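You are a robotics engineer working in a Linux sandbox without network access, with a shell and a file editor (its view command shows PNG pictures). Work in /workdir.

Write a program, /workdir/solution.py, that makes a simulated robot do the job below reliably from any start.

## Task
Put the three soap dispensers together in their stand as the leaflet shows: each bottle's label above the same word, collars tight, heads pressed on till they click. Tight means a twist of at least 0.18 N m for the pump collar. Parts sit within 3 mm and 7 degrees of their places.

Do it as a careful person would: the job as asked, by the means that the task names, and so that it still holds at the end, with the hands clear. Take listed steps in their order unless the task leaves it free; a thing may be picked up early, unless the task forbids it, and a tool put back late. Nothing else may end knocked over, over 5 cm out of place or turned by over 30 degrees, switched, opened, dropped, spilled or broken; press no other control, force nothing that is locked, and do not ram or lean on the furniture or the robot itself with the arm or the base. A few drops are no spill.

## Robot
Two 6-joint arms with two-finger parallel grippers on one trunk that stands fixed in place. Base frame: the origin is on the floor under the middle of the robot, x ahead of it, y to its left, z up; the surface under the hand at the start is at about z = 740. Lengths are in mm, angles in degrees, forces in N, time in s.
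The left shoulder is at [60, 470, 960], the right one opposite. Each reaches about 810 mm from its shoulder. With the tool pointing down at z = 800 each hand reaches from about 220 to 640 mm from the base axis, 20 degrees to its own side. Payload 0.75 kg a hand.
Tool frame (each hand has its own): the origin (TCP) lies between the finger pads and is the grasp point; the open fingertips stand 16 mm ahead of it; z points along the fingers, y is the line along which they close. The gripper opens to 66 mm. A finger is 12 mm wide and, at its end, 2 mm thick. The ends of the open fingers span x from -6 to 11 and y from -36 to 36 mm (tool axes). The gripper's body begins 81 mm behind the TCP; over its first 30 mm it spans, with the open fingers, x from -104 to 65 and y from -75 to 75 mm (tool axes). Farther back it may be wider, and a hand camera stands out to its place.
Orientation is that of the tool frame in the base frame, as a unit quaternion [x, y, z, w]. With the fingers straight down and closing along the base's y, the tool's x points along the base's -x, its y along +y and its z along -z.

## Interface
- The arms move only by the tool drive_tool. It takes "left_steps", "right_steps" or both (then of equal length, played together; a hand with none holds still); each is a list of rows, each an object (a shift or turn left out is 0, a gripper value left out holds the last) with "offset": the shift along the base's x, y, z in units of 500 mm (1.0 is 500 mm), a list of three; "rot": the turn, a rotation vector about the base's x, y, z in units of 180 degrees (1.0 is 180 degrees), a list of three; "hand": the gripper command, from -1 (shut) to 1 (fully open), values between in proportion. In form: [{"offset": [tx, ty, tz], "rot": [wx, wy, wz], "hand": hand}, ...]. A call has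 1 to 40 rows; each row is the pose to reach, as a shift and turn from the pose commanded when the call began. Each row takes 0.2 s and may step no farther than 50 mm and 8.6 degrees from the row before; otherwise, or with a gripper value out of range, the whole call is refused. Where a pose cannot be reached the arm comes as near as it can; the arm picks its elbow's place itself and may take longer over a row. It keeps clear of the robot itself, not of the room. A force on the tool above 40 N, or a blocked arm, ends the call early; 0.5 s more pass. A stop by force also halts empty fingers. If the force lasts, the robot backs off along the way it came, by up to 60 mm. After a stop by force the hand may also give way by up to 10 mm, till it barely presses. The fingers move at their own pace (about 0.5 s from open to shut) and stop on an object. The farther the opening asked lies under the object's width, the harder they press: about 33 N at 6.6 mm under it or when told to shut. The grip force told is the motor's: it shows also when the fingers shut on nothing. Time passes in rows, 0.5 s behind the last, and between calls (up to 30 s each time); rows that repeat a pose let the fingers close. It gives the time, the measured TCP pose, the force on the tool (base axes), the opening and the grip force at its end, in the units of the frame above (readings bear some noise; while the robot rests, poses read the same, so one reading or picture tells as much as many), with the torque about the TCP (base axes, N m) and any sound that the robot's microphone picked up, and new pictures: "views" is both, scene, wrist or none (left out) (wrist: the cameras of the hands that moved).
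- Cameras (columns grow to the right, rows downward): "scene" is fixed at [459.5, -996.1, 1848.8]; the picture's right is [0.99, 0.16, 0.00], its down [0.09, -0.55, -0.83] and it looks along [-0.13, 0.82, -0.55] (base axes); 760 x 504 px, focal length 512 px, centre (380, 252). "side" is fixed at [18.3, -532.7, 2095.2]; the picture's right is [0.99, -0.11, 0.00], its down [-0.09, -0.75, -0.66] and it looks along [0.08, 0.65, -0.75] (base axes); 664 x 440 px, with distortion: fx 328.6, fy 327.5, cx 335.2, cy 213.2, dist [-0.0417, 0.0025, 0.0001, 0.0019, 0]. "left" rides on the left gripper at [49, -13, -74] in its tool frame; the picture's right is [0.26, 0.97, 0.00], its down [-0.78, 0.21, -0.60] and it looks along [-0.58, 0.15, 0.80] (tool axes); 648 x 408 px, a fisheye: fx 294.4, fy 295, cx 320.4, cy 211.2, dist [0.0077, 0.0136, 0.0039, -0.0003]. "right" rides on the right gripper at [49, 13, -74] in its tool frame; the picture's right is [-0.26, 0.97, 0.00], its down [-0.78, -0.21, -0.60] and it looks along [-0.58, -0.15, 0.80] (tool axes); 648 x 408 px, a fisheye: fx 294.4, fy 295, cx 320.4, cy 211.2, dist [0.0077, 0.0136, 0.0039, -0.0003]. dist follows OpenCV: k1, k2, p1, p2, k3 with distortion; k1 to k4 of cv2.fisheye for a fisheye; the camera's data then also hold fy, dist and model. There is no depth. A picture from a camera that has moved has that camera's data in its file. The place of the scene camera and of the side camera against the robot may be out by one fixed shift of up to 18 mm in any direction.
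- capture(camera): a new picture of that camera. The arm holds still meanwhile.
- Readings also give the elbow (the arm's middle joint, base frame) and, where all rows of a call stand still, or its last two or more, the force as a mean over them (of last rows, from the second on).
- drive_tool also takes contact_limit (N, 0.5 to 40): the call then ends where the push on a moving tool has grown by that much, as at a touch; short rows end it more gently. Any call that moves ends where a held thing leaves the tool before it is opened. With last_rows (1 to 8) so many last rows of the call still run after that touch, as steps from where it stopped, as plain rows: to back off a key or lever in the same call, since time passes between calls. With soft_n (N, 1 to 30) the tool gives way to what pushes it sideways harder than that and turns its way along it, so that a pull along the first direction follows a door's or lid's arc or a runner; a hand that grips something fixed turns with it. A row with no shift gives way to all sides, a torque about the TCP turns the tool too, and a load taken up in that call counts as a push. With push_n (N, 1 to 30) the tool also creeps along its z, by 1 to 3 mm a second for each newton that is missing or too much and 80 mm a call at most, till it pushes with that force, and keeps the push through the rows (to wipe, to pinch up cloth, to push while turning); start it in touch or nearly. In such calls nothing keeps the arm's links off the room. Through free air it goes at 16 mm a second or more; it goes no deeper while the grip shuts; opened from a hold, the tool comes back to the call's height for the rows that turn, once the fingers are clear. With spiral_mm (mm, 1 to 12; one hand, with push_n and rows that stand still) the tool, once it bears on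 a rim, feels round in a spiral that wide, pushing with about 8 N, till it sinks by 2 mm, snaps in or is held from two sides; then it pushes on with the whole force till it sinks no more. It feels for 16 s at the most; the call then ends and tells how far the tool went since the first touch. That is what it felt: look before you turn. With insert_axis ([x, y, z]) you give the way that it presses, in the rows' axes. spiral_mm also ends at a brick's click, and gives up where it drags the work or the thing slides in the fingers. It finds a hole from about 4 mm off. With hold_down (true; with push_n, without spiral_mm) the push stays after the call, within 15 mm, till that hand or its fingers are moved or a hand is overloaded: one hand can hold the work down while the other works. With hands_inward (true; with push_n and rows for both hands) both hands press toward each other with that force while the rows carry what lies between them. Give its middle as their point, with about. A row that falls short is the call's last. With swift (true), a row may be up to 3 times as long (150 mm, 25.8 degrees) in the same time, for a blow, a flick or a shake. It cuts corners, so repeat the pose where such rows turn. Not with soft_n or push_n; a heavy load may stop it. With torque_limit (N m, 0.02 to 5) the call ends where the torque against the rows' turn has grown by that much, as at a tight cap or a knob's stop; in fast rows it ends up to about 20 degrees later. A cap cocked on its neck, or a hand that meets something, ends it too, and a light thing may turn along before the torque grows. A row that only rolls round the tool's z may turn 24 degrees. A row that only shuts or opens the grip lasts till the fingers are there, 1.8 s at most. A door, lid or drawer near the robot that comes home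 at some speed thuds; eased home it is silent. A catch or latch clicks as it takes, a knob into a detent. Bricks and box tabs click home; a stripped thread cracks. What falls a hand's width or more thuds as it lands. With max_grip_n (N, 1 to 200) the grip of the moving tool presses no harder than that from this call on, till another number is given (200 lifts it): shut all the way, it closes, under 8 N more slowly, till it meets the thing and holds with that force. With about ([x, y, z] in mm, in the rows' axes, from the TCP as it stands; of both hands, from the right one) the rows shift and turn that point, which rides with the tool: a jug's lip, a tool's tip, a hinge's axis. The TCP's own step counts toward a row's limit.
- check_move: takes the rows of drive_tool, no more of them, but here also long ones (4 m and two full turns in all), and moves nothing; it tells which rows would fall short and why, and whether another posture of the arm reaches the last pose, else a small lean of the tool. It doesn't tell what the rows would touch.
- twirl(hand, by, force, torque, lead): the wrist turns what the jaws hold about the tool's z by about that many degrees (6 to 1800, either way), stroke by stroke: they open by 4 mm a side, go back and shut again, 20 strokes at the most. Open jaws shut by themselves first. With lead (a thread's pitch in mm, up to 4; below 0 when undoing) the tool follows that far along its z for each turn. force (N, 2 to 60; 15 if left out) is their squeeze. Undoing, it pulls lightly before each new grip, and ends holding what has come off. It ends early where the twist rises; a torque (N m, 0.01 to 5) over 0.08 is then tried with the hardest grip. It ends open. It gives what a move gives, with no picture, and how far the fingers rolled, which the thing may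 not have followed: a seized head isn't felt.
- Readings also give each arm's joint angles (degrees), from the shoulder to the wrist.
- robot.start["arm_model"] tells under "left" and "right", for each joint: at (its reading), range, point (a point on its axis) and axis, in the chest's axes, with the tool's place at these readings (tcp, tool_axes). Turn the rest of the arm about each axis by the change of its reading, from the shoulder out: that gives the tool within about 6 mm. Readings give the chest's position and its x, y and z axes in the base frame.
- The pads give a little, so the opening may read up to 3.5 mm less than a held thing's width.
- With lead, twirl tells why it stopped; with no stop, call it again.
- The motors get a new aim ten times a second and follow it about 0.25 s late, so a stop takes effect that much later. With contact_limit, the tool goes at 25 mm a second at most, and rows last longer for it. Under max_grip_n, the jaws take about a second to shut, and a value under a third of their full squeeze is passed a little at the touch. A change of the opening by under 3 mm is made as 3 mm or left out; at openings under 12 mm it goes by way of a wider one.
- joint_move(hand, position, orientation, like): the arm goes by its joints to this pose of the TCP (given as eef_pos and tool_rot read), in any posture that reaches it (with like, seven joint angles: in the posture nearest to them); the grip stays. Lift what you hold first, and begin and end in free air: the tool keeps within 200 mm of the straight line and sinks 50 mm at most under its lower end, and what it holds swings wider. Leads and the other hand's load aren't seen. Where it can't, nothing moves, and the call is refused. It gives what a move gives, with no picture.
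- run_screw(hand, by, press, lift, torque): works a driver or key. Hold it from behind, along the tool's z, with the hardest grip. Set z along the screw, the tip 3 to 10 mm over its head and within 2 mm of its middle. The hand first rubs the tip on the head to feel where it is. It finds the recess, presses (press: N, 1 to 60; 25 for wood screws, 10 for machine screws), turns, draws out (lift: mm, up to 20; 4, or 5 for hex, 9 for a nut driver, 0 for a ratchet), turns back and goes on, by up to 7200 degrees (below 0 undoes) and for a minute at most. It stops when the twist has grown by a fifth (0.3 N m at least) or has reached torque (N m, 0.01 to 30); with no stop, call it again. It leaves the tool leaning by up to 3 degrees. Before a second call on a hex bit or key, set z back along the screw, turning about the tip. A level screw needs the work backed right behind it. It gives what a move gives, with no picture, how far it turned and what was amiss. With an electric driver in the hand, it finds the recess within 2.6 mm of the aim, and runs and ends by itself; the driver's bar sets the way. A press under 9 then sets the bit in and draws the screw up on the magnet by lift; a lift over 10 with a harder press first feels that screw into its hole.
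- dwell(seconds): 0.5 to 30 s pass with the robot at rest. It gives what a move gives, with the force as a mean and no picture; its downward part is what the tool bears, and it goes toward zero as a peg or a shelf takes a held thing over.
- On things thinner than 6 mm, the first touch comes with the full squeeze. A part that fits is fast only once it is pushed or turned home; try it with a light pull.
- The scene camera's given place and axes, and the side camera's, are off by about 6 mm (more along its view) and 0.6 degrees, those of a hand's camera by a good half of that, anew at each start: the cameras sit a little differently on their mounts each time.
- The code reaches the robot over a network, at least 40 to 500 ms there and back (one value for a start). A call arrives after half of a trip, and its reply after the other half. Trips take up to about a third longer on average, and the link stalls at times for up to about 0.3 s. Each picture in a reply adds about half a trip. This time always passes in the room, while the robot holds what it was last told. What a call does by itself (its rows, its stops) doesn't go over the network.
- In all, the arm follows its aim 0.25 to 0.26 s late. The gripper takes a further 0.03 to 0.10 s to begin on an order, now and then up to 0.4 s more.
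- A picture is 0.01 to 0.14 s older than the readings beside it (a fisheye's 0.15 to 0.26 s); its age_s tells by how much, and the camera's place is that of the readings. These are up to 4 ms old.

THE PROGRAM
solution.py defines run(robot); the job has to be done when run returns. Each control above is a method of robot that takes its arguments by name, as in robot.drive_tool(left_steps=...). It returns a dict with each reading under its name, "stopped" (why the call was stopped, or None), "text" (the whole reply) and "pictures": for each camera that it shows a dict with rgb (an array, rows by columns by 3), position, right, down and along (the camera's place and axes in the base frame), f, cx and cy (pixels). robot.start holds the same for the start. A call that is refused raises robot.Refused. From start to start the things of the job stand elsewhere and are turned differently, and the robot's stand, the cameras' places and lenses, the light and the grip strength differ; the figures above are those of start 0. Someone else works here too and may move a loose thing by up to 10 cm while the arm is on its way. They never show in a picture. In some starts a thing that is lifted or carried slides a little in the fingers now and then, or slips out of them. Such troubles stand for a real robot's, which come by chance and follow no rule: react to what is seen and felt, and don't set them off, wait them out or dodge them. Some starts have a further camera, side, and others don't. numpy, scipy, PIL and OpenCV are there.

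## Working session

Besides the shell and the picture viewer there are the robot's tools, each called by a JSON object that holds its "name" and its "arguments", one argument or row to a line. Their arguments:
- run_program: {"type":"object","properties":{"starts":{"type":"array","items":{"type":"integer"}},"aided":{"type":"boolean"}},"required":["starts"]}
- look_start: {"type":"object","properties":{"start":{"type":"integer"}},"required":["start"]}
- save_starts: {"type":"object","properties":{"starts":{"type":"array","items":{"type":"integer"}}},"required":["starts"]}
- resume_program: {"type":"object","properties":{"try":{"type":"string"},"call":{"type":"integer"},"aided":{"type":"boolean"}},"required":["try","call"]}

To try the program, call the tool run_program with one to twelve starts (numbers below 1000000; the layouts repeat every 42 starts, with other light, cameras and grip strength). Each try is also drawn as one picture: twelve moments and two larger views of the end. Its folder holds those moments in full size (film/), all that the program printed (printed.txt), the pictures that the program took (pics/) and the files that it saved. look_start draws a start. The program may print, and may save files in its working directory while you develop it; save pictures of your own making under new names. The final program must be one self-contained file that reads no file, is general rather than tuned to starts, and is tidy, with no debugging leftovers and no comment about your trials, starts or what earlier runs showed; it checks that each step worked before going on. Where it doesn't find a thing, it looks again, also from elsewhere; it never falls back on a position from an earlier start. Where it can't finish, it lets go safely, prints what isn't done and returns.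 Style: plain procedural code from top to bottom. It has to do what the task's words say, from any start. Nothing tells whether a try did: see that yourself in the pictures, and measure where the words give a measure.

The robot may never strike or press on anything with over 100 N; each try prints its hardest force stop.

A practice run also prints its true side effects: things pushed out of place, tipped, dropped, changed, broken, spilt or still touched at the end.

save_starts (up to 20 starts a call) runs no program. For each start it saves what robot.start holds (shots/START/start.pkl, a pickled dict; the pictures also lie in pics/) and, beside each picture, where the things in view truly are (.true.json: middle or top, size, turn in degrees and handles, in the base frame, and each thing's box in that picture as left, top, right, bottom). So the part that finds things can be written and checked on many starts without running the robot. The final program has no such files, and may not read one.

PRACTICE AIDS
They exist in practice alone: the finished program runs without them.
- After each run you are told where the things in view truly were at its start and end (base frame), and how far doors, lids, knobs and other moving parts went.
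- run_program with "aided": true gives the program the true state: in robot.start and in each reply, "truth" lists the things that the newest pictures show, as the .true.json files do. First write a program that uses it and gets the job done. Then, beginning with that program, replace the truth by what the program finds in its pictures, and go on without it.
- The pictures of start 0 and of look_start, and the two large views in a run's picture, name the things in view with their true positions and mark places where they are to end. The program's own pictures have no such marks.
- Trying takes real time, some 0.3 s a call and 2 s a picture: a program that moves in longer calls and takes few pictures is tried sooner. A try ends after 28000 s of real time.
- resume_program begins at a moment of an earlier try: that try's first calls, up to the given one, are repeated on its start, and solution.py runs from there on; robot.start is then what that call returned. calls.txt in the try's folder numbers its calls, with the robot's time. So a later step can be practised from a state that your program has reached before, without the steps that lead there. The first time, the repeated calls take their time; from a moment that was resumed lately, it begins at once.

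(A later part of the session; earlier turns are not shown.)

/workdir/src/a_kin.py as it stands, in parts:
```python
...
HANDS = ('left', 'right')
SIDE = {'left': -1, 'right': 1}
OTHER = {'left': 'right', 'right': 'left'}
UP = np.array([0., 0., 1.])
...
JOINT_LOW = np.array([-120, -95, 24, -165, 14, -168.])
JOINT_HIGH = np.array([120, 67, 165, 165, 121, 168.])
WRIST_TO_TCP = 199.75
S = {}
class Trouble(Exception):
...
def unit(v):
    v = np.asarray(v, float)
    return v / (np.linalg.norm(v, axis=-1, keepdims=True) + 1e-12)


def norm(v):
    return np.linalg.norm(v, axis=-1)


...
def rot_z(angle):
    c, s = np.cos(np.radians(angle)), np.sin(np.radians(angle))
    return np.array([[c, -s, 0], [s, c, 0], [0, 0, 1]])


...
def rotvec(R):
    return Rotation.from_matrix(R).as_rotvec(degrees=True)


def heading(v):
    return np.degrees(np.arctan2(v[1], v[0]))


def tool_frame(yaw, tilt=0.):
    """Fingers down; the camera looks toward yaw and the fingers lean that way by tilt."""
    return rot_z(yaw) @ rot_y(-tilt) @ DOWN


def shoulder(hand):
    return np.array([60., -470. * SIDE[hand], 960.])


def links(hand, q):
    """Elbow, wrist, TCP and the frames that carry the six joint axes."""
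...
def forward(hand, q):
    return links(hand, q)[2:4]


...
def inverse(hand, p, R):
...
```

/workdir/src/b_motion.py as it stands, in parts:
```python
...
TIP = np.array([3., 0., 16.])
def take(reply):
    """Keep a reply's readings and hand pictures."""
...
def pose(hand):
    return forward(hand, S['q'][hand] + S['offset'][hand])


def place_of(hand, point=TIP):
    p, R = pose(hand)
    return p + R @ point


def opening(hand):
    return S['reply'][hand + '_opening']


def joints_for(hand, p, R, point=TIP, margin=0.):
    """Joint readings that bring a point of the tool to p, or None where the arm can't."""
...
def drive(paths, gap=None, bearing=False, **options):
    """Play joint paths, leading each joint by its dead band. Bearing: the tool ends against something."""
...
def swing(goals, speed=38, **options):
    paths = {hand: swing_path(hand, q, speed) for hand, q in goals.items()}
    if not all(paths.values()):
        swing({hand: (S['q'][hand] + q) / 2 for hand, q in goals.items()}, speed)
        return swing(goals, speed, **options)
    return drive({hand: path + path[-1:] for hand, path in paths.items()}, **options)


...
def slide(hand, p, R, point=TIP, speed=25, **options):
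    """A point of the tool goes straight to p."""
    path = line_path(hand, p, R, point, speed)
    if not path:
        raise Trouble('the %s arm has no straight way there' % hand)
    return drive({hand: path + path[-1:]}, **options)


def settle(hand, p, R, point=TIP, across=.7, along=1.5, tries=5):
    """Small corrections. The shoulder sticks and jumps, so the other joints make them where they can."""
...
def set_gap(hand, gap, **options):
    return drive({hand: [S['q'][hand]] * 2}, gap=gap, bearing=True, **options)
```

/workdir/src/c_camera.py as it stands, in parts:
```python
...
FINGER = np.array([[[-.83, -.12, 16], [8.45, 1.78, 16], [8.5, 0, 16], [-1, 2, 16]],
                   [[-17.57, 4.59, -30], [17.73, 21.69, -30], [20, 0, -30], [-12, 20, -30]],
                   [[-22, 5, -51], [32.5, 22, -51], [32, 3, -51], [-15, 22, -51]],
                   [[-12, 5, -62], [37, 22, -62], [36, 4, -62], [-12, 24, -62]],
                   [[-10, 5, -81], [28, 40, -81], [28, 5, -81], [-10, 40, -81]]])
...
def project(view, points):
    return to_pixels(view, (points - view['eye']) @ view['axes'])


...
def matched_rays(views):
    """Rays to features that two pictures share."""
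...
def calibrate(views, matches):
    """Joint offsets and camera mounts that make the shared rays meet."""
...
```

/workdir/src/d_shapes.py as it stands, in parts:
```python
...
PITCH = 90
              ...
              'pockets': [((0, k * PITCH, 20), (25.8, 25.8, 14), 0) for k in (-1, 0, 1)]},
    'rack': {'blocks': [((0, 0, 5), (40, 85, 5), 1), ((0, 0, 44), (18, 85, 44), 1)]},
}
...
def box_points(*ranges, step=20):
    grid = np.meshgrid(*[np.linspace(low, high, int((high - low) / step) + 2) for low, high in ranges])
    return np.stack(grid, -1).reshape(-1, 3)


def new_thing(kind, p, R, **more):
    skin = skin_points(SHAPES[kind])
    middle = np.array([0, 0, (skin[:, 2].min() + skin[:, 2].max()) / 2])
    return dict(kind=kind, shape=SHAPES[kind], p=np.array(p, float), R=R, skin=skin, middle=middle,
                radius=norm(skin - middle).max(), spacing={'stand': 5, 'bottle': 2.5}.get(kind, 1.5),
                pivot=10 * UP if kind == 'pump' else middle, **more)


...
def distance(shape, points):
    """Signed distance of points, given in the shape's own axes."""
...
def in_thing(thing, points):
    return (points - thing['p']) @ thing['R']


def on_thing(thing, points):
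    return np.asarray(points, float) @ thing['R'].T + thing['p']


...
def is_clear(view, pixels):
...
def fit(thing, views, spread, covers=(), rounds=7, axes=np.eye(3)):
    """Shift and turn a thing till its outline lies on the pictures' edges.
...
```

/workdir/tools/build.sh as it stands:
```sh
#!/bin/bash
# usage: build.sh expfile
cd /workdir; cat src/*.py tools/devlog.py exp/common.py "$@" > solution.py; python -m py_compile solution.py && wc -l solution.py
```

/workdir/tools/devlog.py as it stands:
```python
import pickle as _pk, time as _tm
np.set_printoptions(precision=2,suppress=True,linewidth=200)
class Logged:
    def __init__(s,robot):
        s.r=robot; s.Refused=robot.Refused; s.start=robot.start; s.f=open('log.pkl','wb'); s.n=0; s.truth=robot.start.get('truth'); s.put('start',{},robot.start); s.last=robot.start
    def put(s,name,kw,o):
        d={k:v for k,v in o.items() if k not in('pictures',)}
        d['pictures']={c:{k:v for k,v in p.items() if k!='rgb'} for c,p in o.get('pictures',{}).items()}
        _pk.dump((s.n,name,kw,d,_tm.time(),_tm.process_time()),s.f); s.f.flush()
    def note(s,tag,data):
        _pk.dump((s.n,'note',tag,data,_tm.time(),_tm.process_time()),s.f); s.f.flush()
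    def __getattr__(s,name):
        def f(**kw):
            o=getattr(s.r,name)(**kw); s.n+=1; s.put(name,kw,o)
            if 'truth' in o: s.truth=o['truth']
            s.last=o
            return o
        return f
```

View /workdir/view/a.png

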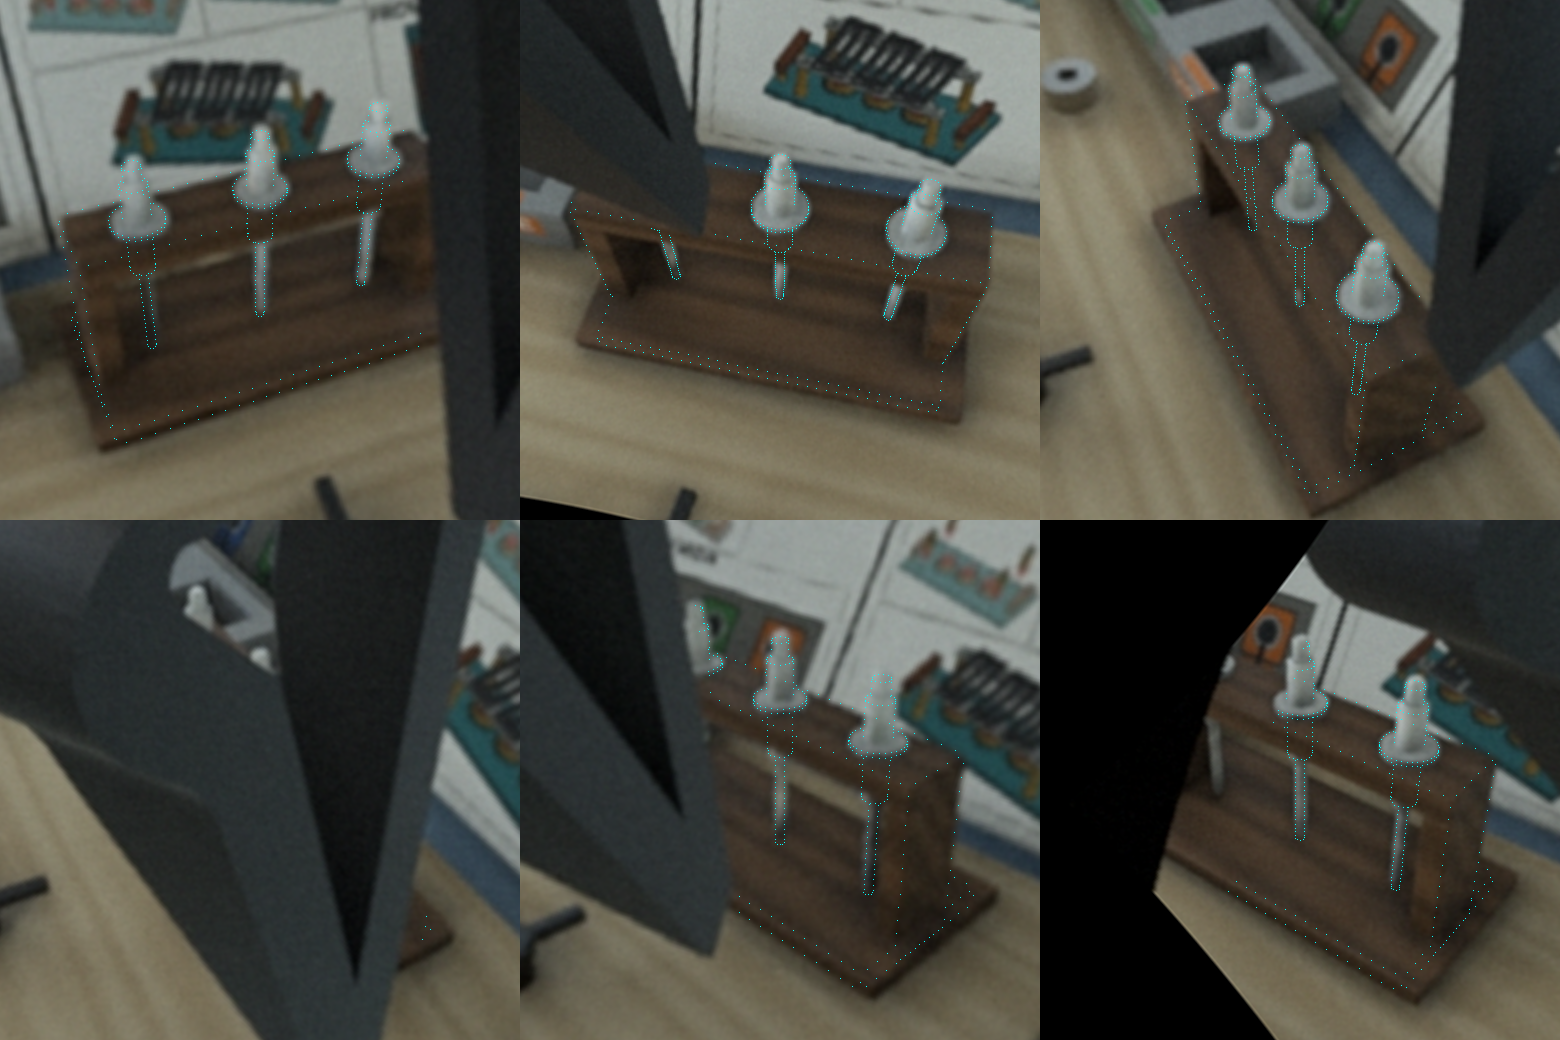

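```bash
cd /workdir; sed -i "s/'rack': {'blocks': \[((0, 0, 5), (40, 85, 5), 1), ((0, 0, 44), (18, 85, 44), 1)\]}/'rack': {'blocks': [((0, 0, 3), (45, 95, 3), 1), ((0, 0, 44), (18, 85, 44), 1)]}/" src/d_shapes.py
cat > src/e_room.py <<'E'


# ---------------------------------------------------------------- keeping clear of the room

FINGER_POINTS = np.vstack([np.linspace(low, high, count, endpoint=False).reshape(-1, 3)
                           for low, high, count in zip(FINGER, FINGER[1:], (7, 2, 1, 2))])
PALM_POINTS = np.vstack([box_points((-28, 32), (-75, 75), (-111, -81), step=31),
                         box_points((-104, -50), (-25, 25), (-125, -81), step=45),
                         box_points((32, 65), (-30, 30), (-100, -70), step=35)])
ARM_RADIUS = 42
BOARD_THICKNESS = 12
WRIST_REACH = 598


def middle_of(thing):
    return on_thing(thing, thing['middle'])


def is_among(thing, things):
    return any(thing is other for other in things)


def standing_things(skip=()):
    return [thing for thing in S['things'] if not is_among(thing, [*skip, *S['held'].values()])]


def inside_board(points):
    """How far points lie inside the board's edges, seen from above."""
    board = S['board']
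    return (board['half'] - abs(in_thing(board, points)[..., :2])).min(-1)


def ground_under(points, margin=0):
    return S['board']['p'][2] - BOARD_THICKNESS * (inside_board(points) < -margin)


def from_leaflets(points):
    return (points - S['leaflets'][0]) @ S['leaflets'][1]


def from_things(points, things, radius=0.):
    """The least distance between some balls and the things or the leaflets, up to 30 mm."""
    radius = np.broadcast_to(radius, len(points))
    least = min(30, (from_leaflets(points) - radius).min())
    for thing in things:
        near = norm(points - middle_of(thing)) - radius < thing['radius'] + least
        if near.any():
            least = min(least, (distance(thing['shape'], in_thing(thing, points[near])) - radius[near]).min())
    return least


def hand_points(gap):
    finger = FINGER_POINTS + [0, gap / 2, 0]
    return np.vstack([finger, finger * [1, -1, 1], PALM_POINTS])


def clearance(hand, q, gap, things):
    """How far the arm stays above the ground, and from all else."""
    elbow, wrist, p, R, _ = links(hand, q + S['offset'][hand])
    points = hand_points(gap) @ R.T + p
    balls = np.vstack([np.linspace(p - 135 * R[:, 2], wrist, 3), np.linspace(wrist, elbow, 6)[1:]])
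    radius = np.r_[np.zeros(len(points)), np.full(len(balls), ARM_RADIUS)]
    points = np.vstack([points, balls])
    return (points[:, 2] - radius - ground_under(points, 6)).min(), from_things(points, things, radius)


def lifted(hand, q, level):
    """The same way of the tool with all that it carries above a level, drawn in from the leaflets and full stretch."""
    p, R = forward(hand, q + S['offset'][hand])
    points, load = hand_points(opening(hand)), S['held'][hand]
    if load is not None:
        points = np.vstack([points, on_thing(load['hold'], load['skin'])])
    points = points @ R.T + p
    rise = max(0, level - points[:, 2].min())
    p = p + rise * UP
    away = S['leaflets'][1] * [1, 1, 0]
    p = p + away / norm(away) ** 2 * np.clip(25 - from_leaflets(points + rise * UP).min(), 0, rise / 2)
    wrist = p - WRIST_TO_TCP * R[:, 2] - shoulder(hand)
    reach = max(WRIST_REACH, norm(wrist - rise * UP))
    p = p - unit(wrist * [1, 1, 0]) * max(0, norm(wrist[:2]) - np.sqrt(reach ** 2 - wrist[2] ** 2))
    higher = inverse(hand, p, R)
    return q if higher is None or rise == 0 else np.clip(higher - S['offset'][hand], JOINT_LOW, JOINT_HIGH)


def safe_level():
    return max(on_thing(thing, thing['skin'])[:, 2].max() for thing in standing_things()) + 22


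def follow(hand, corners, speed=36, **options):
    """Along a row of close postures, at an even pace with a gentle start and end."""
    corners = np.array([S['q'][hand], *corners])
    frames = [forward(hand, q) for q in corners]
    steps = [max(norm(a[0] - b[0]) / speed, norm(rotvec(a[1] @ b[1].T)) / 6.5, abs(turn).max() / 11, 1e-6)
             for a, b, turn in zip(frames, frames[1:], np.diff(corners, axis=0))]
    along = np.r_[0, np.cumsum(steps)]
    for count in range(1, 400):
        pace = np.minimum(1, np.minimum(.4 * np.arange(1, count + 1), .3 * np.arange(count, 0, -1)))
        if pace.sum() >= along[-1]:
            break
    marks = np.cumsum(pace) / pace.sum() * along[-1]
    path = list(np.transpose([np.interp(marks, along, column) for column in corners.T])) + [corners[-1]]
    while len(path) > 40:
        if drive({hand: path[:30]})['stopped']:
            return S['reply']
        path = path[30:]
    return drive({hand: path}, **options)


def rising(hand, q, level):
    low = forward(hand, q)[0][2] - 110
    return [lifted(hand, q, height) for height in np.linspace(min(low, level), level, 16)]


def rise(hand, **options):
    return follow(hand, rising(hand, S['q'][hand], safe_level()), **options)


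def travel(hand, goal, **options):
    """Up over everything, across, and down to a posture."""
    start, level = S['q'][hand], safe_level()
    across = [lifted(hand, q, level) for q in np.linspace(start, goal, 24)]
    return follow(hand, rising(hand, start, level) + across + rising(hand, goal, level)[::-1] + [goal], **options)


def park(hand):
    goal = joints_for(hand, np.array([270, -470. * SIDE[hand], 990]), tool_frame(-10 * SIDE[hand]))
    if abs(goal - S['q'][hand]).max() > 5:
        travel(hand, goal)
E
cat > src/f_plan.py <<'E'


# ---------------------------------------------------------------- choosing how to hold a thing

# Width between the pads, height of the pads' contact on the thing, the fingertips' lead over that contact, squeeze.
GRIPS = {'bottle': (49.8, 76, 9, 200), 'seal': (24.2, 7.7, 3.2, 14), 'pump': (11.8, 12, 6, 200),
         'collar': (34.2, 11.5, 5.5, 20), 'spring': (16.8, 10.5, 5, 12), 'head': (26, 16, 6, 200)}
SPINS = range(-180, 180, 15)
TILTS = (0, 12, -12, 24, -24, 35, -35, 45, -45, 55)


def contact_on_tool(thing):
    return np.array([2.5, 0, 16 - GRIPS[thing['kind']][2]])


def contact_on_thing(thing):
    return GRIPS[thing['kind']][1] * UP


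def wide_gap(thing):
    return min(66, GRIPS[thing['kind']][0] + 14)


def tilt_of(R):
    return np.degrees(np.arccos(np.clip(R[2, 2], -1, 1)))


def grips_for(thing):
    """Tool axes, in the thing's axes, that close on its sides."""
    yaws = {'bottle': (0, 90, 180, -90), 'head': (0, 180, 20, -20, 160, -160, 40, -40, 140, -140)}
    tilts = TILTS + ((-55, 68, -68, 80, -80, 90, -90) if tilt_of(thing['R']) > 10 else ())
    return [tool_frame(yaw, tilt) for tilt in tilts for yaw in yaws.get(thing['kind'], SPINS)]


def pose_cost(hand, p, R, point, gap, things, lift):
    """How awkward it is to come down to a pose of the tool from this far above it; infinite where that can't be."""
    postures = [joints_for(hand, p + height * UP, R, point, 2) for height in (0, lift)]
    if any(q is None for q in postures):
        return np.inf
    above, beside = clearance(hand, postures[0], gap, things)
    if above < 1.5 or beside < 2:
        return np.inf
    beside = min(beside, clearance(hand, np.mean(postures, 0), gap, things)[1])
    tight = np.minimum(postures - JOINT_LOW, JOINT_HIGH - postures).min(0)
    return np.inf if beside < 2 else (3 * max(0, 12 - beside) + np.maximum(0, 14 - tight).sum() +
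                                      abs(postures[0][[3, 5]]).sum() / 40)


def plan_transfer(thing, goals, hands=HANDS, around=(), lift=45):
    """The cheapest hand, grip and goal for moving a thing to one of some poses. Around: what it is to sit in."""
    point, gap = contact_on_tool(thing), wide_gap(thing)
    others = standing_things([thing])
    drawn_out = 85 if thing['kind'] == 'pump' and tilt_of(thing['R']) < 10 else 45
    beside = [other for other in others if not is_among(other, around)]
    options = []
    for hand in hands:
        for grip in grips_for(thing):
            for p, R in goals:
                options.append((.5 * tilt_of(-thing['R'] @ grip) + tilt_of(-R @ grip), hand, grip, p, R))
    known, best = {}, {'cost': np.inf}

    def cost_at(hand, p, R, grip, things, lift):
        key = hand, lift, np.round(p).tobytes(), (np.round(R @ grip, 2) + 0.).tobytes()
        if key not in known:
            known[key] = pose_cost(hand, p + R @ contact_on_thing(thing), R @ grip, point, gap, things, lift)
        return known[key]
    for cost, hand, grip, p, R in sorted(options, key=lambda option: option[0]):
        if cost > best['cost']:
            break
        cost += cost_at(hand, thing['p'], thing['R'], grip, others, drawn_out)
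        if cost < best['cost']:
            cost += cost_at(hand, p, R, grip, beside, lift)
        if cost < best['cost']:
            best = {'cost': cost, 'hand': hand, 'grip': grip, 'p': p, 'R': R}
    return best
E
cat > exp/common.py <<'E'
SURVEY=[((330,230,1000,-10,-5),(330,-160,1000,10,-5)),
((320,430,1000,0,-5),(320,0,1000,0,-5)),
((340,620,1000,15,0),(430,-50,990,85,5)),
((520,660,990,-60,0),(480,-150,990,5,10)),
((500,520,990,85,-5),(480,-250,990,80,0)),
((500,420,990,0,0),(470,-350,990,20,0)),
((490,300,990,80,0),(330,-400,1000,0,-5)),
((480,200,990,-15,10),(450,-280,990,-75,0)),
((430,130,990,-85,0),(380,-330,960,30,25)),
((330,60,1000,-10,0),(400,-330,960,-20,20))]
KIND={'seal':'seal','collar':'collar','spring':'spring','head':'head','soap':'pump','bottle':'bottle','stand':'stand'}
def from_truth(t):
    k=[v for n,v in KIND.items() if n in t['name']][0]; p=np.array(t['centre'],float); p[2]=t['foot_top_z'][0] if k!='pump' else t['foot_top_z'][1]-29
    yaw=(t['yaw'] or 0)-90 if k in('stand','bottle','head') else 0
    if k=='head': p-=rot_z(yaw)@[11.7,0,0]
    return new_thing(k,p,rot_z(yaw),name=t['name'].split()[0],tilted=bool(t.get('tilt')))
def log(*a):
    with open('dev.txt','a') as f: print('%d %.0fs'%(S['robot'].n,S['reply']['clock']),*a,file=f)
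def begin(robot):
    robot=Logged(robot)
    S.update({k:{} for k in ('q','mount','view')}); S['robot']=robot; S['held']=dict.fromkeys(HANDS)
    for k,n in (('offset',6),('slack',6),('shift',3),('lean',3)): S[k]={h:np.zeros(n) for h in HANDS}
    take(robot.start); V=list(S['view'].values()); T={}
    for pr in SURVEY:
        swing({h:joints_for(h,np.array(v[:3],float),tool_frame(*v[3:]),np.zeros(3)) for h,v in zip(HANDS,pr)},views='wrist'); V+=S['view'].values()
        for t in robot.truth or []: T[t['name'],tuple(t['centre'])]=t
    calibrate(V,matched_rays(V)); S['T']=list(T.values()); S['survey']=V
    robot.note('cal',{k:S[k] for k in ('offset','shift','lean','mount')})
    th=[from_truth(t) for t in S['T']]
    def near(t): return sorted(V,key=lambda v:norm(v['eye']-t['p'])+1000*(not is_clear(v,project(v,middle_of(t)))))[:5]
    d=np.median([fit(t,near(t),[6,3,2,0,0,0])['p']-t['p'] for t in th if t['kind'] in('collar','seal','head')],0); S['d']=d
    S['things']=[]
    for t in th:
        t['p']=t['p']+d; S['things'].append(t if t['tilted'] else fit(t,near(t),[1.5,1.5,1,0,0,2*(t['kind'] in('stand','bottle','head'))]))
    P=sorted([t for t in S['things'] if t['kind']=='pump'],key=lambda t:t['p'][1])
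    S['things'].append(new_thing('rack',P[1]['p']-88*UP,rot_z(heading(P[2]['p']-P[0]['p'])-90),name='rack',tilted=False))
    S['board']=dict(p=np.array([P[1]['p'][0]-95,200,752+d[2]]),R=np.eye(3),half=np.array([185,700]))
    S['leaflets']=np.array([P[1]['p'][0]+112,0,740]),np.array([-.866,0,.5])
    log('shift',d)
    return robot
def truth_of(t):
    c=[u for u in S['robot'].truth or [] if from_truth(u)['kind']==t['kind']]
    if not c: return None
    u=min(c,key=lambda u:norm(from_truth(u)['p']+S['d']-t['p'])); return (from_truth(u)['p']+S['d']-t['p']).round(1),u['yaw'],u['tilt'],u['foot_top_z']
def extra(o): return [l for l in o['text'].splitlines() if not l.startswith(('left_','right_','clock','chest','left joints','right joints','stops so far'))]
def spy(hand,c):
    """the other hand's camera looks at c"""
    h=OTHER[hand]; best=None
    for dist in (120,150,190,240,300):
      for tilt in (55,70,85):
        for yaw in range(-90,91,15):
            R=tool_frame(yaw,tilt); a=np.array([20,0,dist]); q=joints_for(h,c,R,a,3)
            if q is None or min(clearance(h,q,66,S['things']))<15: continue
            mine=np.vstack([hand_points(66)@pose(hand)[1].T+pose(hand)[0],np.linspace(*links(hand,S['q'][hand])[:2],6)]); f=forward(h,q); P=hand_points(66)@f[1].T+f[0]
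            m=min(norm(mine[:,None]-P[None]).min(),norm(P[:,:2]-c[:2]).min()-40)
            if m>50 and (best is None or m>best[0]): best=m,q
      if best: travel(h,best[1]); return True
def snap(hand,tag):
    h=OTHER[hand]; o=S['robot'].capture(camera=h); S['robot'].note('spy',(tag,h,S['q'][h].copy(),place_of(hand)))
E
cat > exp/e2.py <<'E'
def look(hand): 
    drive({hand:[S['q'][hand]]},views='wrist',bearing=True); return S['view'][hand]
def in_world(t,hand):
    p,R=pose(hand); t['p'],t['R']=p+R@t['hold']['p'],R@t['hold']['R']
def keep_hold(t,p,R): t['hold']=dict(p=R.T@(t['p']-p),R=R.T@t['R'])
def pick(t,plan):
    h=plan['hand']; park(OTHER[h]); pt=contact_on_tool(t); k=t['kind']
    R=t['R']@plan['grip']; c=on_thing(t,contact_on_thing(t))
    q=joints_for(h,c+45*UP,R,pt); travel(h,lifted(h,q,safe_level()),gap=66,views='wrist'); v1=S['view'][h]
    slide(h,c+45*UP,R,pt,speed=30,views='wrist'); cov=[u for u in S['things'] if u['kind']=='rack']
    f=fit(t,[v1,S['view'][h]],[2,2,1,0,0,2*(k in('bottle','head'))],cov); log('look',k,h,'tilt %.0f'%tilt_of(-R),f['p']-t['p'],'%.2f'%f['score'],'z-board %.1f'%(f['p'][2]-S['board']['p'][2])); t.update(f)
    R=t['R']@plan['grip']; c=on_thing(t,contact_on_thing(t))
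    slide(h,c+(3 if k=='seal' else 1)*UP,R,pt,speed=15,gap=wide_gap(t)); n=S['robot'].n; settle(h,c,R,pt,1.2,.8 if k=='seal' else 1.5); log('settle',S['robot'].n-n,place_of(h,pt)-c)
    o=set_gap(h,0,max_grip_n=GRIPS[k][3]); log('grip',opening(h),o[h+'_grip_force'],extra(o))
    keep_hold(t,*pose(h)); t['hold']['p'][1]-=(t['hold']['p']+t['hold']['R']@contact_on_thing(t))[1]; S['held'][h]=t
    slide(h,place_of(h,pt)+(85 if k=='pump' else 40)*UP,pose(h)[1],pt,speed=15,views='wrist'); refit(t,h)
def refit(t,h):
    v=S['view'][h]; in_world(t,h); t['pivot']=contact_on_thing(t); f=fit(t,[v],[1.5,.5,1,1,3,1],axes=v['tool'][1]); old=t['hold']; t.update(f); keep_hold(t,*v['tool'])
    log('in hand',t['hold']['p']-old['p'],rotvec(t['hold']['R']@old['R'].T),'%.2f %d'%(f['score'],f['count']),'gap',opening(h),truth_of(t)); S['robot'].note('held',(h,dict(t)))
def tool_for(t,R): return R@t['hold']['R'].T
def put(t,plan,target,entry,low=0,force=8):
    """entry: height over the goal at which the part meets the target; low: the part's lowest z"""
    h=plan['hand']; k=t['kind']; gp,gR=plan['p'],plan['R']; R=tool_for(t,gR); pt=t['hold']['p']+t['hold']['R']@(low*UP)
    side=-unit(R[:,0]*[1,1,0])*(0 if k=='pump' else 26)
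    p=gp+(entry+low+(12 if k=='pump' else 22))*UP; q=joints_for(h,p+side,R,pt)
    if q is None: q=joints_for(h,p,R,pt)
    travel(h,q,views='wrist'); refit(t,h)
    f=fit(target,[S['view'][h]],[1.5,1.5,.5,0,0,.5*(target['kind'] in('stand','bottle'))],[t]+[u for u in S['things'] if u.get('placed') and u is not target]); dd=f['p']-target['p']; log('target',target['kind'],dd,'%.2f %d'%(f['score'],f['count'])); S['robot'].note('target',(h,dict(f)))
    if f['score']>.3: gp=gp+dd*[1,1,0]; target.update(f)
    R=tool_for(t,gR); pt=t['hold']['p']+t['hold']['R']@(low*UP); p=gp+(entry+low+4)*UP
    slide(h,p+4*UP,R,pt,speed=15); n=S['robot'].n; settle(h,p,R,pt,.8,2); log('settle',S['robot'].n-n,place_of(h,pt)-p)
    if S['spy'] and h==S['spyfor']: snap(h,k+' before')
    def where(): in_world(t,h); return t['p']-gp
    if k=='pump':
        pt=t['hold']['p']-t['hold']['R']@(25*UP); slide(h,gp+4*UP,R,pt,speed=10); settle(h,gp+4*UP,R,pt,.8,2); log('tube in',where())
    o=drive({h:[S['q'][h]]*2},push_n=force,spiral_mm=3,insert_axis=[0,0,-1],views='wrist'); log('SPIRAL',k,where(),o[h+'_ft_force'],extra(o),truth_of(t))
    if S['spy'] and h==S['spyfor']: snap(h,k+' after')
    t['p'],t['R']=gp,gR
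def let_go(t,h):
    o=set_gap(h,wide_gap(t)); S['held'][h]=None; t['placed']=True; pt=TIP; slide(h,place_of(h)+35*UP,pose(h)[1],speed=15,gap=None); set_gap(h,66,views='wrist'); log('released',t['kind'],truth_of(t),extra(o)); S['robot'].note('released',(h,dict(t)))
    if S['spy'] and h==S['spyfor']: snap(h,t['kind']+' released')
def best_for(kind,p,R,around,lift,name=None):
    goals=[(p,R@rot_z(s)) for s in (SPINS if kind not in('bottle','head') else [0])]
    C=[(plan_transfer(t,goals,around=around,lift=lift),t) for t in S['things'] if t['kind']==kind and not t['tilted'] and not t.get('placed')]
    plan,t=min(C,key=lambda c:c[0]['cost']+(40 if c[0].get('hand')=='right' else 0)); log('plan',kind,plan['cost'],plan.get('hand'))
    if plan['cost']==np.inf: raise Trouble('no plan '+kind)
    return t,plan
def run(robot):
    try: work(begin(robot))
    except Trouble as e: print(e)
def work(robot):
    park('right'); park('left'); S['spy']=False
    st=[t for t in S['things'] if t['kind']=='stand'][0]
    P=min([on_thing(st,[0,k*PITCH,6]) for k in (-1,0,1)],key=lambda p:norm(p-shoulder('right'))+1000*(norm((p-shoulder('left'))[:2])>585))
    b,plan=best_for('bottle',P,st['R'],[st],70); pick(b,plan); put(b,plan,st,28); let_go(b,plan['hand'])
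    top=b['p']+107*UP; stack=[b]
    for kind,dz,entry,low,lift in (('seal',-6.4,6.4,0,35),('pump',2.6,75,-75,95),('collar',-10.9,42.5,0,70),('spring',7.1,24.5,0,50),('head',17,14.6,0,45)):
        try: t,plan=best_for(kind,b['p']+(107+dz)*UP,st['R'],stack,lift)
        except Trouble as e: print(e); return
        h=plan['hand']; pick(t,plan)
        put(t,plan,stack[{'seal':0,'pump':1}.get(kind,2)],entry,low,20 if kind=='head' else 8)
        let_go(t,h); stack.append(t)
        if kind=='collar':
            park('right'); h='left'; c=on_thing(t,[0,0,14]); pt=np.array([0,0,9.])
            R=min([tool_frame(y) for y in SPINS],key=lambda R:pose_cost(h,c,R,pt,46,[st],40))
            travel(h,joints_for(h,c+40*UP,R,pt),views='wrist'); f=fit(t,[S['view'][h]],[1,1,3,2,2,0]); log('collar at',f['p']-t['p'],f['score'],tilt_of(f['R'])); c=on_thing(f,[0,0,12])
            slide(h,c,R,pt,speed=15,gap=46); settle(h,c,R,pt,.8,1.5)
            for i in range(3):
                o=take(robot.twirl(hand=h,by=720,force=15,torque=.3,lead=3)); log('TWIRL',place_of(h,pt)-c,opening(h),o[h+'_wrist_torque'],o['stopped'],extra(o)); S['slack'][h]*=0
                if 'twist' in ' '.join(extra(o)) or o['stopped']: break
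            slide(h,place_of(h)+40*UP,pose(h)[1],speed=15,gap=66,views='wrist'); log('twirled',truth_of(t)); robot.note('released',(h,dict(t)))
    park('left'); park('right')
E
tools/build.sh exp/e2.py
```

```text
946 solution.py
```

{"name": "run_program", "arguments": {
  "starts": [24,12,39,4],
  "aided": true
}}

```text
start 24: the program ran to its end; ended at 364 s after 80 calls; force stops 0; side effects: sd bottle1 is still touched; sd seal1 is still touched; picture: runs/010_start24/film.png
truly, at the start (base frame, mm): dispenser stand middle [476.0, 330.0, 769.0], turned -84.0 degrees; blue dispenser bottle middle [612.0, 441.0, 805.0], turned -28.0 degrees; neck seal middle [502.0, 568.0, 756.0], turned -58.0 degrees; soap pump middle [543.0, 27.0, 816.0], turned -90.0 degrees; pump spring middle [652.0, 266.0, 748.0], turned 20.0 degrees; green dispenser bottle middle [583.0, 660.0, 805.0], turned 22.0 degrees; neck seal middle [387.0, 412.0, 756.0], turned 21.0 degrees; soap pump middle [543.0, -28.0, 816.0], turned -90.0 degrees; pump spring middle [464.0, 15.0, 760.0], turned -34.0 degrees; orange dispenser bottle middle [318.0, 533.0, 805.0], turned 129.0 degrees; neck seal middle [295.0, 469.0, 756.0], turned 120.0 degrees; soap pump middle [543.0, -83.0, 816.0], turned -90.0 degrees; pump spring middle [617.0, 132.0, 760.0], turned 172.0 degrees; pump collar middle [306.0, 259.0, 761.0], turned 100.0 degrees; pump head middle [376.0, 101.0, 762.0], turned 133.0 degrees; pump collar middle [322.0, 167.0, 761.0], turned 79.0 degrees
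truly, at the end (base frame, mm): dispenser stand middle [476.0, 330.0, 769.0], turned -84.0 degrees; blue dispenser bottle middle [612.0, 440.0, 805.0], turned -28.0 degrees; neck seal middle [502.0, 568.0, 756.0], turned -58.0 degrees; soap pump middle [483.0, 239.0, 855.0], turned -166.0 degrees; pump spring middle [652.0, 266.0, 748.0], turned 20.0 degrees; green dispenser bottle middle [485.0, 239.0, 818.0], turned -85.0 degrees; neck seal middle [483.0, 239.0, 870.0], turned -105.0 degrees; soap pump middle [543.0, -28.0, 816.0], turned -90.0 degrees; pump spring middle [464.0, 15.0, 760.0], turned -34.0 degrees; orange dispenser bottle middle [318.0, 532.0, 805.0], turned 129.0 degrees; neck seal middle [295.0, 469.0, 756.0], turned 120.0 degrees; soap pump middle [543.0, -83.0, 816.0], turned -90.0 degrees; pump spring middle [617.0, 131.0, 760.0], turned 172.0 degrees; pump collar middle [655.0, 221.0, 749.0], turned -134.0 degrees; pump head middle [376.0, 101.0, 762.0], turned 133.0 degrees; pump collar middle [322.0, 166.0, 761.0], turned 79.0 degrees
the left arm has no straight way there

start 12: the program ran to its end; ended at 422 s after 118 calls; force stops 0; side effects: none; picture: runs/010_start12/film.png
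truly, at the start (base frame, mm): dispenser stand middle [519.0, 221.0, 769.0], turned -92.0 degrees; blue dispenser bottle middle [361.0, 483.0, 805.0], turned -82.0 degrees; neck seal middle [301.0, 368.0, 756.0], turned -27.0 degrees; soap pump middle [549.0, -15.0, 816.0], turned -92.0 degrees; pump spring middle [413.0, 182.0, 760.0], turned 176.0 degrees; green dispenser bottle middle [415.0, 621.0, 805.0], turned -132.0 degrees; neck seal middle [417.0, 256.0, 756.0], turned 153.0 degrees; soap pump middle [547.0, -70.0, 816.0], turned -92.0 degrees; pump spring middle [313.0, 215.0, 760.0], turned 160.0 degrees; orange dispenser bottle middle [522.0, 466.0, 805.0], turned -177.0 degrees; neck seal middle [589.0, 242.0, 756.0], turned -121.0 degrees; soap pump middle [545.0, -125.0, 816.0], turned -92.0 degrees; pump spring middle [339.0, 30.0, 760.0], turned 85.0 degrees; pump collar middle [628.0, 494.0, 761.0], turned 133.0 degrees; pump head middle [394.0, 38.0, 762.0], turned 81.0 degrees; pump collar middle [543.0, 540.0, 761.0], turned -125.0 degrees
truly, at the end (base frame, mm): dispenser stand middle [520.0, 221.0, 769.0], turned -92.0 degrees; blue dispenser bottle middle [521.0, 130.0, 820.0], turned -92.0 degrees; neck seal middle [301.0, 368.0, 756.0], turned -27.0 degrees; soap pump middle [529.0, 129.0, 854.0], turned -61.0 degrees; pump spring middle [413.0, 182.0, 760.0], turned 176.0 degrees; green dispenser bottle middle [415.0, 621.0, 805.0], turned -132.0 degrees; neck seal middle [508.0, 74.0, 756.0], turned -178.0 degrees; soap pump middle [549.0, -72.0, 816.0], turned -93.0 degrees; pump spring middle [358.0, 290.0, 760.0], turned 125.0 degrees; orange dispenser bottle middle [522.0, 465.0, 805.0], turned -176.0 degrees; neck seal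 middle [589.0, 242.0, 756.0], turned -121.0 degrees; soap pump middle [546.0, -126.0, 816.0], turned -93.0 degrees; pump spring middle [339.0, 30.0, 760.0], turned 85.0 degrees; pump collar middle [628.0, 494.0, 761.0], turned 133.0 degrees; pump head middle [516.0, 129.0, 882.0], turned -93.0 degrees; pump collar middle [500.0, 193.0, 795.0], turned 12.0 degrees

start 39: the program crashed; ended at 229 s after 66 calls; force stops 3, the hardest at 45 N; side effects: sd pump0 is still touched; picture: runs/010_start39/film.png
truly, at the start (base frame, mm): dispenser stand middle [523.0, 208.0, 769.0], turned -89.0 degrees; blue dispenser bottle middle [613.0, 511.0, 805.0], turned -14.0 degrees; neck seal middle [613.0, 314.0, 756.0], turned 51.0 degrees; soap pump middle [566.0, -26.0, 816.0], turned -89.0 degrees; pump spring middle [442.0, 144.0, 760.0], turned 46.0 degrees; green dispenser bottle middle [595.0, 599.0, 805.0], turned 30.0 degrees; neck seal middle [352.0, 192.0, 756.0], turned -75.0 degrees; soap pump middle [567.0, -81.0, 816.0], turned -89.0 degrees; pump spring middle [349.0, -111.0, 760.0], turned 17.0 degrees; orange dispenser bottle middle [307.0, 333.0, 805.0], turned -4.0 degrees; soap pump middle [568.0, -136.0, 816.0], turned -89.0 degrees; pump spring middle [338.0, 48.0, 760.0], turned -24.0 degrees; pump collar middle [361.0, 523.0, 761.0], turned -32.0 degrees; pump head middle [411.0, 243.0, 762.0], turned -94.0 degrees; pump collar middle [386.0, 385.0, 761.0], turned 28.0 degrees; pump head middle [575.0, -235.0, 762.0], turned -30.0 degrees
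truly, at the end (base frame, mm): dispenser stand middle [523.0, 208.0, 769.0], turned -89.0 degrees; blue dispenser bottle middle [525.0, 118.0, 817.0], turned -89.0 degrees; neck seal middle [613.0, 314.0, 756.0], turned 51.0 degrees; soap pump middle [529.0, 109.0, 926.0], turned -151.0 degrees; green dispenser bottle middle [595.0, 599.0, 805.0], turned 30.0 degrees; neck seal middle [525.0, 117.0, 869.0], turned 82.0 degrees; soap pump middle [567.0, -81.0, 816.0], turned -89.0 degrees; pump spring middle [349.0, -111.0, 760.0], turned 17.0 degrees; orange dispenser bottle middle [308.0, 333.0, 805.0], turned -4.0 degrees; neck seal middle [549.0, 481.0, 756.0], turned -104.0 degrees; soap pump middle [568.0, -136.0, 816.0], turned -89.0 degrees; pump spring middle [338.0, 48.0, 760.0], turned -24.0 degrees; pump collar middle [361.0, 523.0, 761.0], turned -32.0 degrees; pump head middle [412.0, 243.0, 762.0], turned -94.0 degrees; pump collar middle [386.0, 385.0, 761.0], turned 28.0 degrees; pump head middle [575.0, -235.0, 762.0], turned -30.0 degrees
Traceback (most recent call last):
  File "solution.py", line 923, in run
    try: work(begin(robot))
         ~~~~^^^^^^^^^^^^^^
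  File "solution.py", line 935, in work
    put(t,plan,stack[{'seal':0,'pump':1}.get(kind,2)],entry,low,20 if kind=='head' else 8)
    ~~~^^^^^^^^^^^^^^^^^^^^^^^^^^^^^^^^^^^^^^^^^^^^^^^^^^^^^^^^^^^^^^^^^^^^^^^^^^^^^^^^^^^
  File "solution.py", line 909, in put
    pt=t['hold']['p']-t['hold']['R']@(25*UP); slide(h,gp+4*UP,R,pt,speed=10); settle(h,gp+4*UP,R,pt,.8,2); log('tube in',where())
                                                                              ~~~~~~^^^^^^^^^^^^^^^^^^^^^
  File "solution.py", line 248, in settle
    drive({hand: [S['q'][hand] + best[1]] * 2})
    ~~~~~^^^^^^^^^^^^^^^^^^^^^^^^^^^^^^^^^^^^^^
  File "solution.py", line 171, in drive
    reply = take(S['robot'].drive_tool(**options))
                 ~~~~~~~~~~~~~~~~~~~~~^^^^^^^^^^^
  File "solution.py", line 811, in f
    o=getattr(s.r,name)(**kw); s.n+=1; s.put(name,kw,o)
Refused: row 1 steps farther than a row can; nothing moved

start 4: the program ran to its end; ended at 308 s after 91 calls; force stops 0; side effects: sd collar1 is still touched; picture: runs/010_start4/film.png
truly, at the start (base frame, mm): dispenser stand middle [506.0, 247.0, 769.0], turned 86.0 degrees; blue dispenser bottle middle [381.0, 564.0, 805.0], turned -168.0 degrees; neck seal middle [639.0, 390.0, 751.0], turned -43.0 degrees; soap pump middle [552.0, -25.0, 816.0], turned -91.0 degrees; pump spring middle [527.0, 74.0, 760.0], turned -11.0 degrees; green dispenser bottle middle [508.0, 526.0, 805.0], turned 162.0 degrees; neck seal middle [324.0, 392.0, 756.0], turned 160.0 degrees; soap pump middle [551.0, -80.0, 816.0], turned -91.0 degrees; pump spring middle [460.0, -17.0, 760.0], turned -46.0 degrees; orange dispenser bottle middle [324.0, 329.0, 805.0], turned -13.0 degrees; neck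 seal middle [396.0, 397.0, 756.0], turned 174.0 degrees; soap pump middle [550.0, -135.0, 816.0], turned -91.0 degrees; pump spring middle [411.0, 239.0, 760.0], turned 10.0 degrees; pump collar middle [626.0, 216.0, 761.0], turned 39.0 degrees; pump head middle [325.0, 241.0, 762.0], turned -178.0 degrees; pump collar middle [468.0, 629.0, 761.0], turned 11.0 degrees
truly, at the end (base frame, mm): dispenser stand middle [507.0, 247.0, 769.0], turned 86.0 degrees; blue dispenser bottle middle [501.0, 156.0, 818.0], turned 86.0 degrees; neck seal middle [640.0, 390.0, 750.0], turned -39.0 degrees; soap pump middle [502.0, 156.0, 855.0], turned -155.0 degrees; pump spring middle [527.0, 74.0, 760.0], turned -11.0 degrees; green dispenser bottle middle [509.0, 526.0, 805.0], turned 162.0 degrees; soap pump middle [551.0, -80.0, 816.0], turned -91.0 degrees; pump spring middle [460.0, -17.0, 760.0], turned -46.0 degrees; orange dispenser bottle middle [324.0, 329.0, 805.0], turned -13.0 degrees; soap pump middle [550.0, -135.0, 816.0], turned -91.0 degrees; pump spring middle [411.0, 239.0, 760.0], turned 10.0 degrees; pump collar middle [626.0, 216.0, 761.0], turned 39.0 degrees; pump head middle [325.0, 241.0, 762.0], turned -178.0 degrees; pump collar middle [501.0, 156.0, 876.0], turned 155.0 degrees; pump head middle [370.0, 65.0, 762.0], turned -115.0 degrees; pump collar middle [314.0, 180.0, 761.0], turned -161.0 degrees
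the left arm has no straight way there
```

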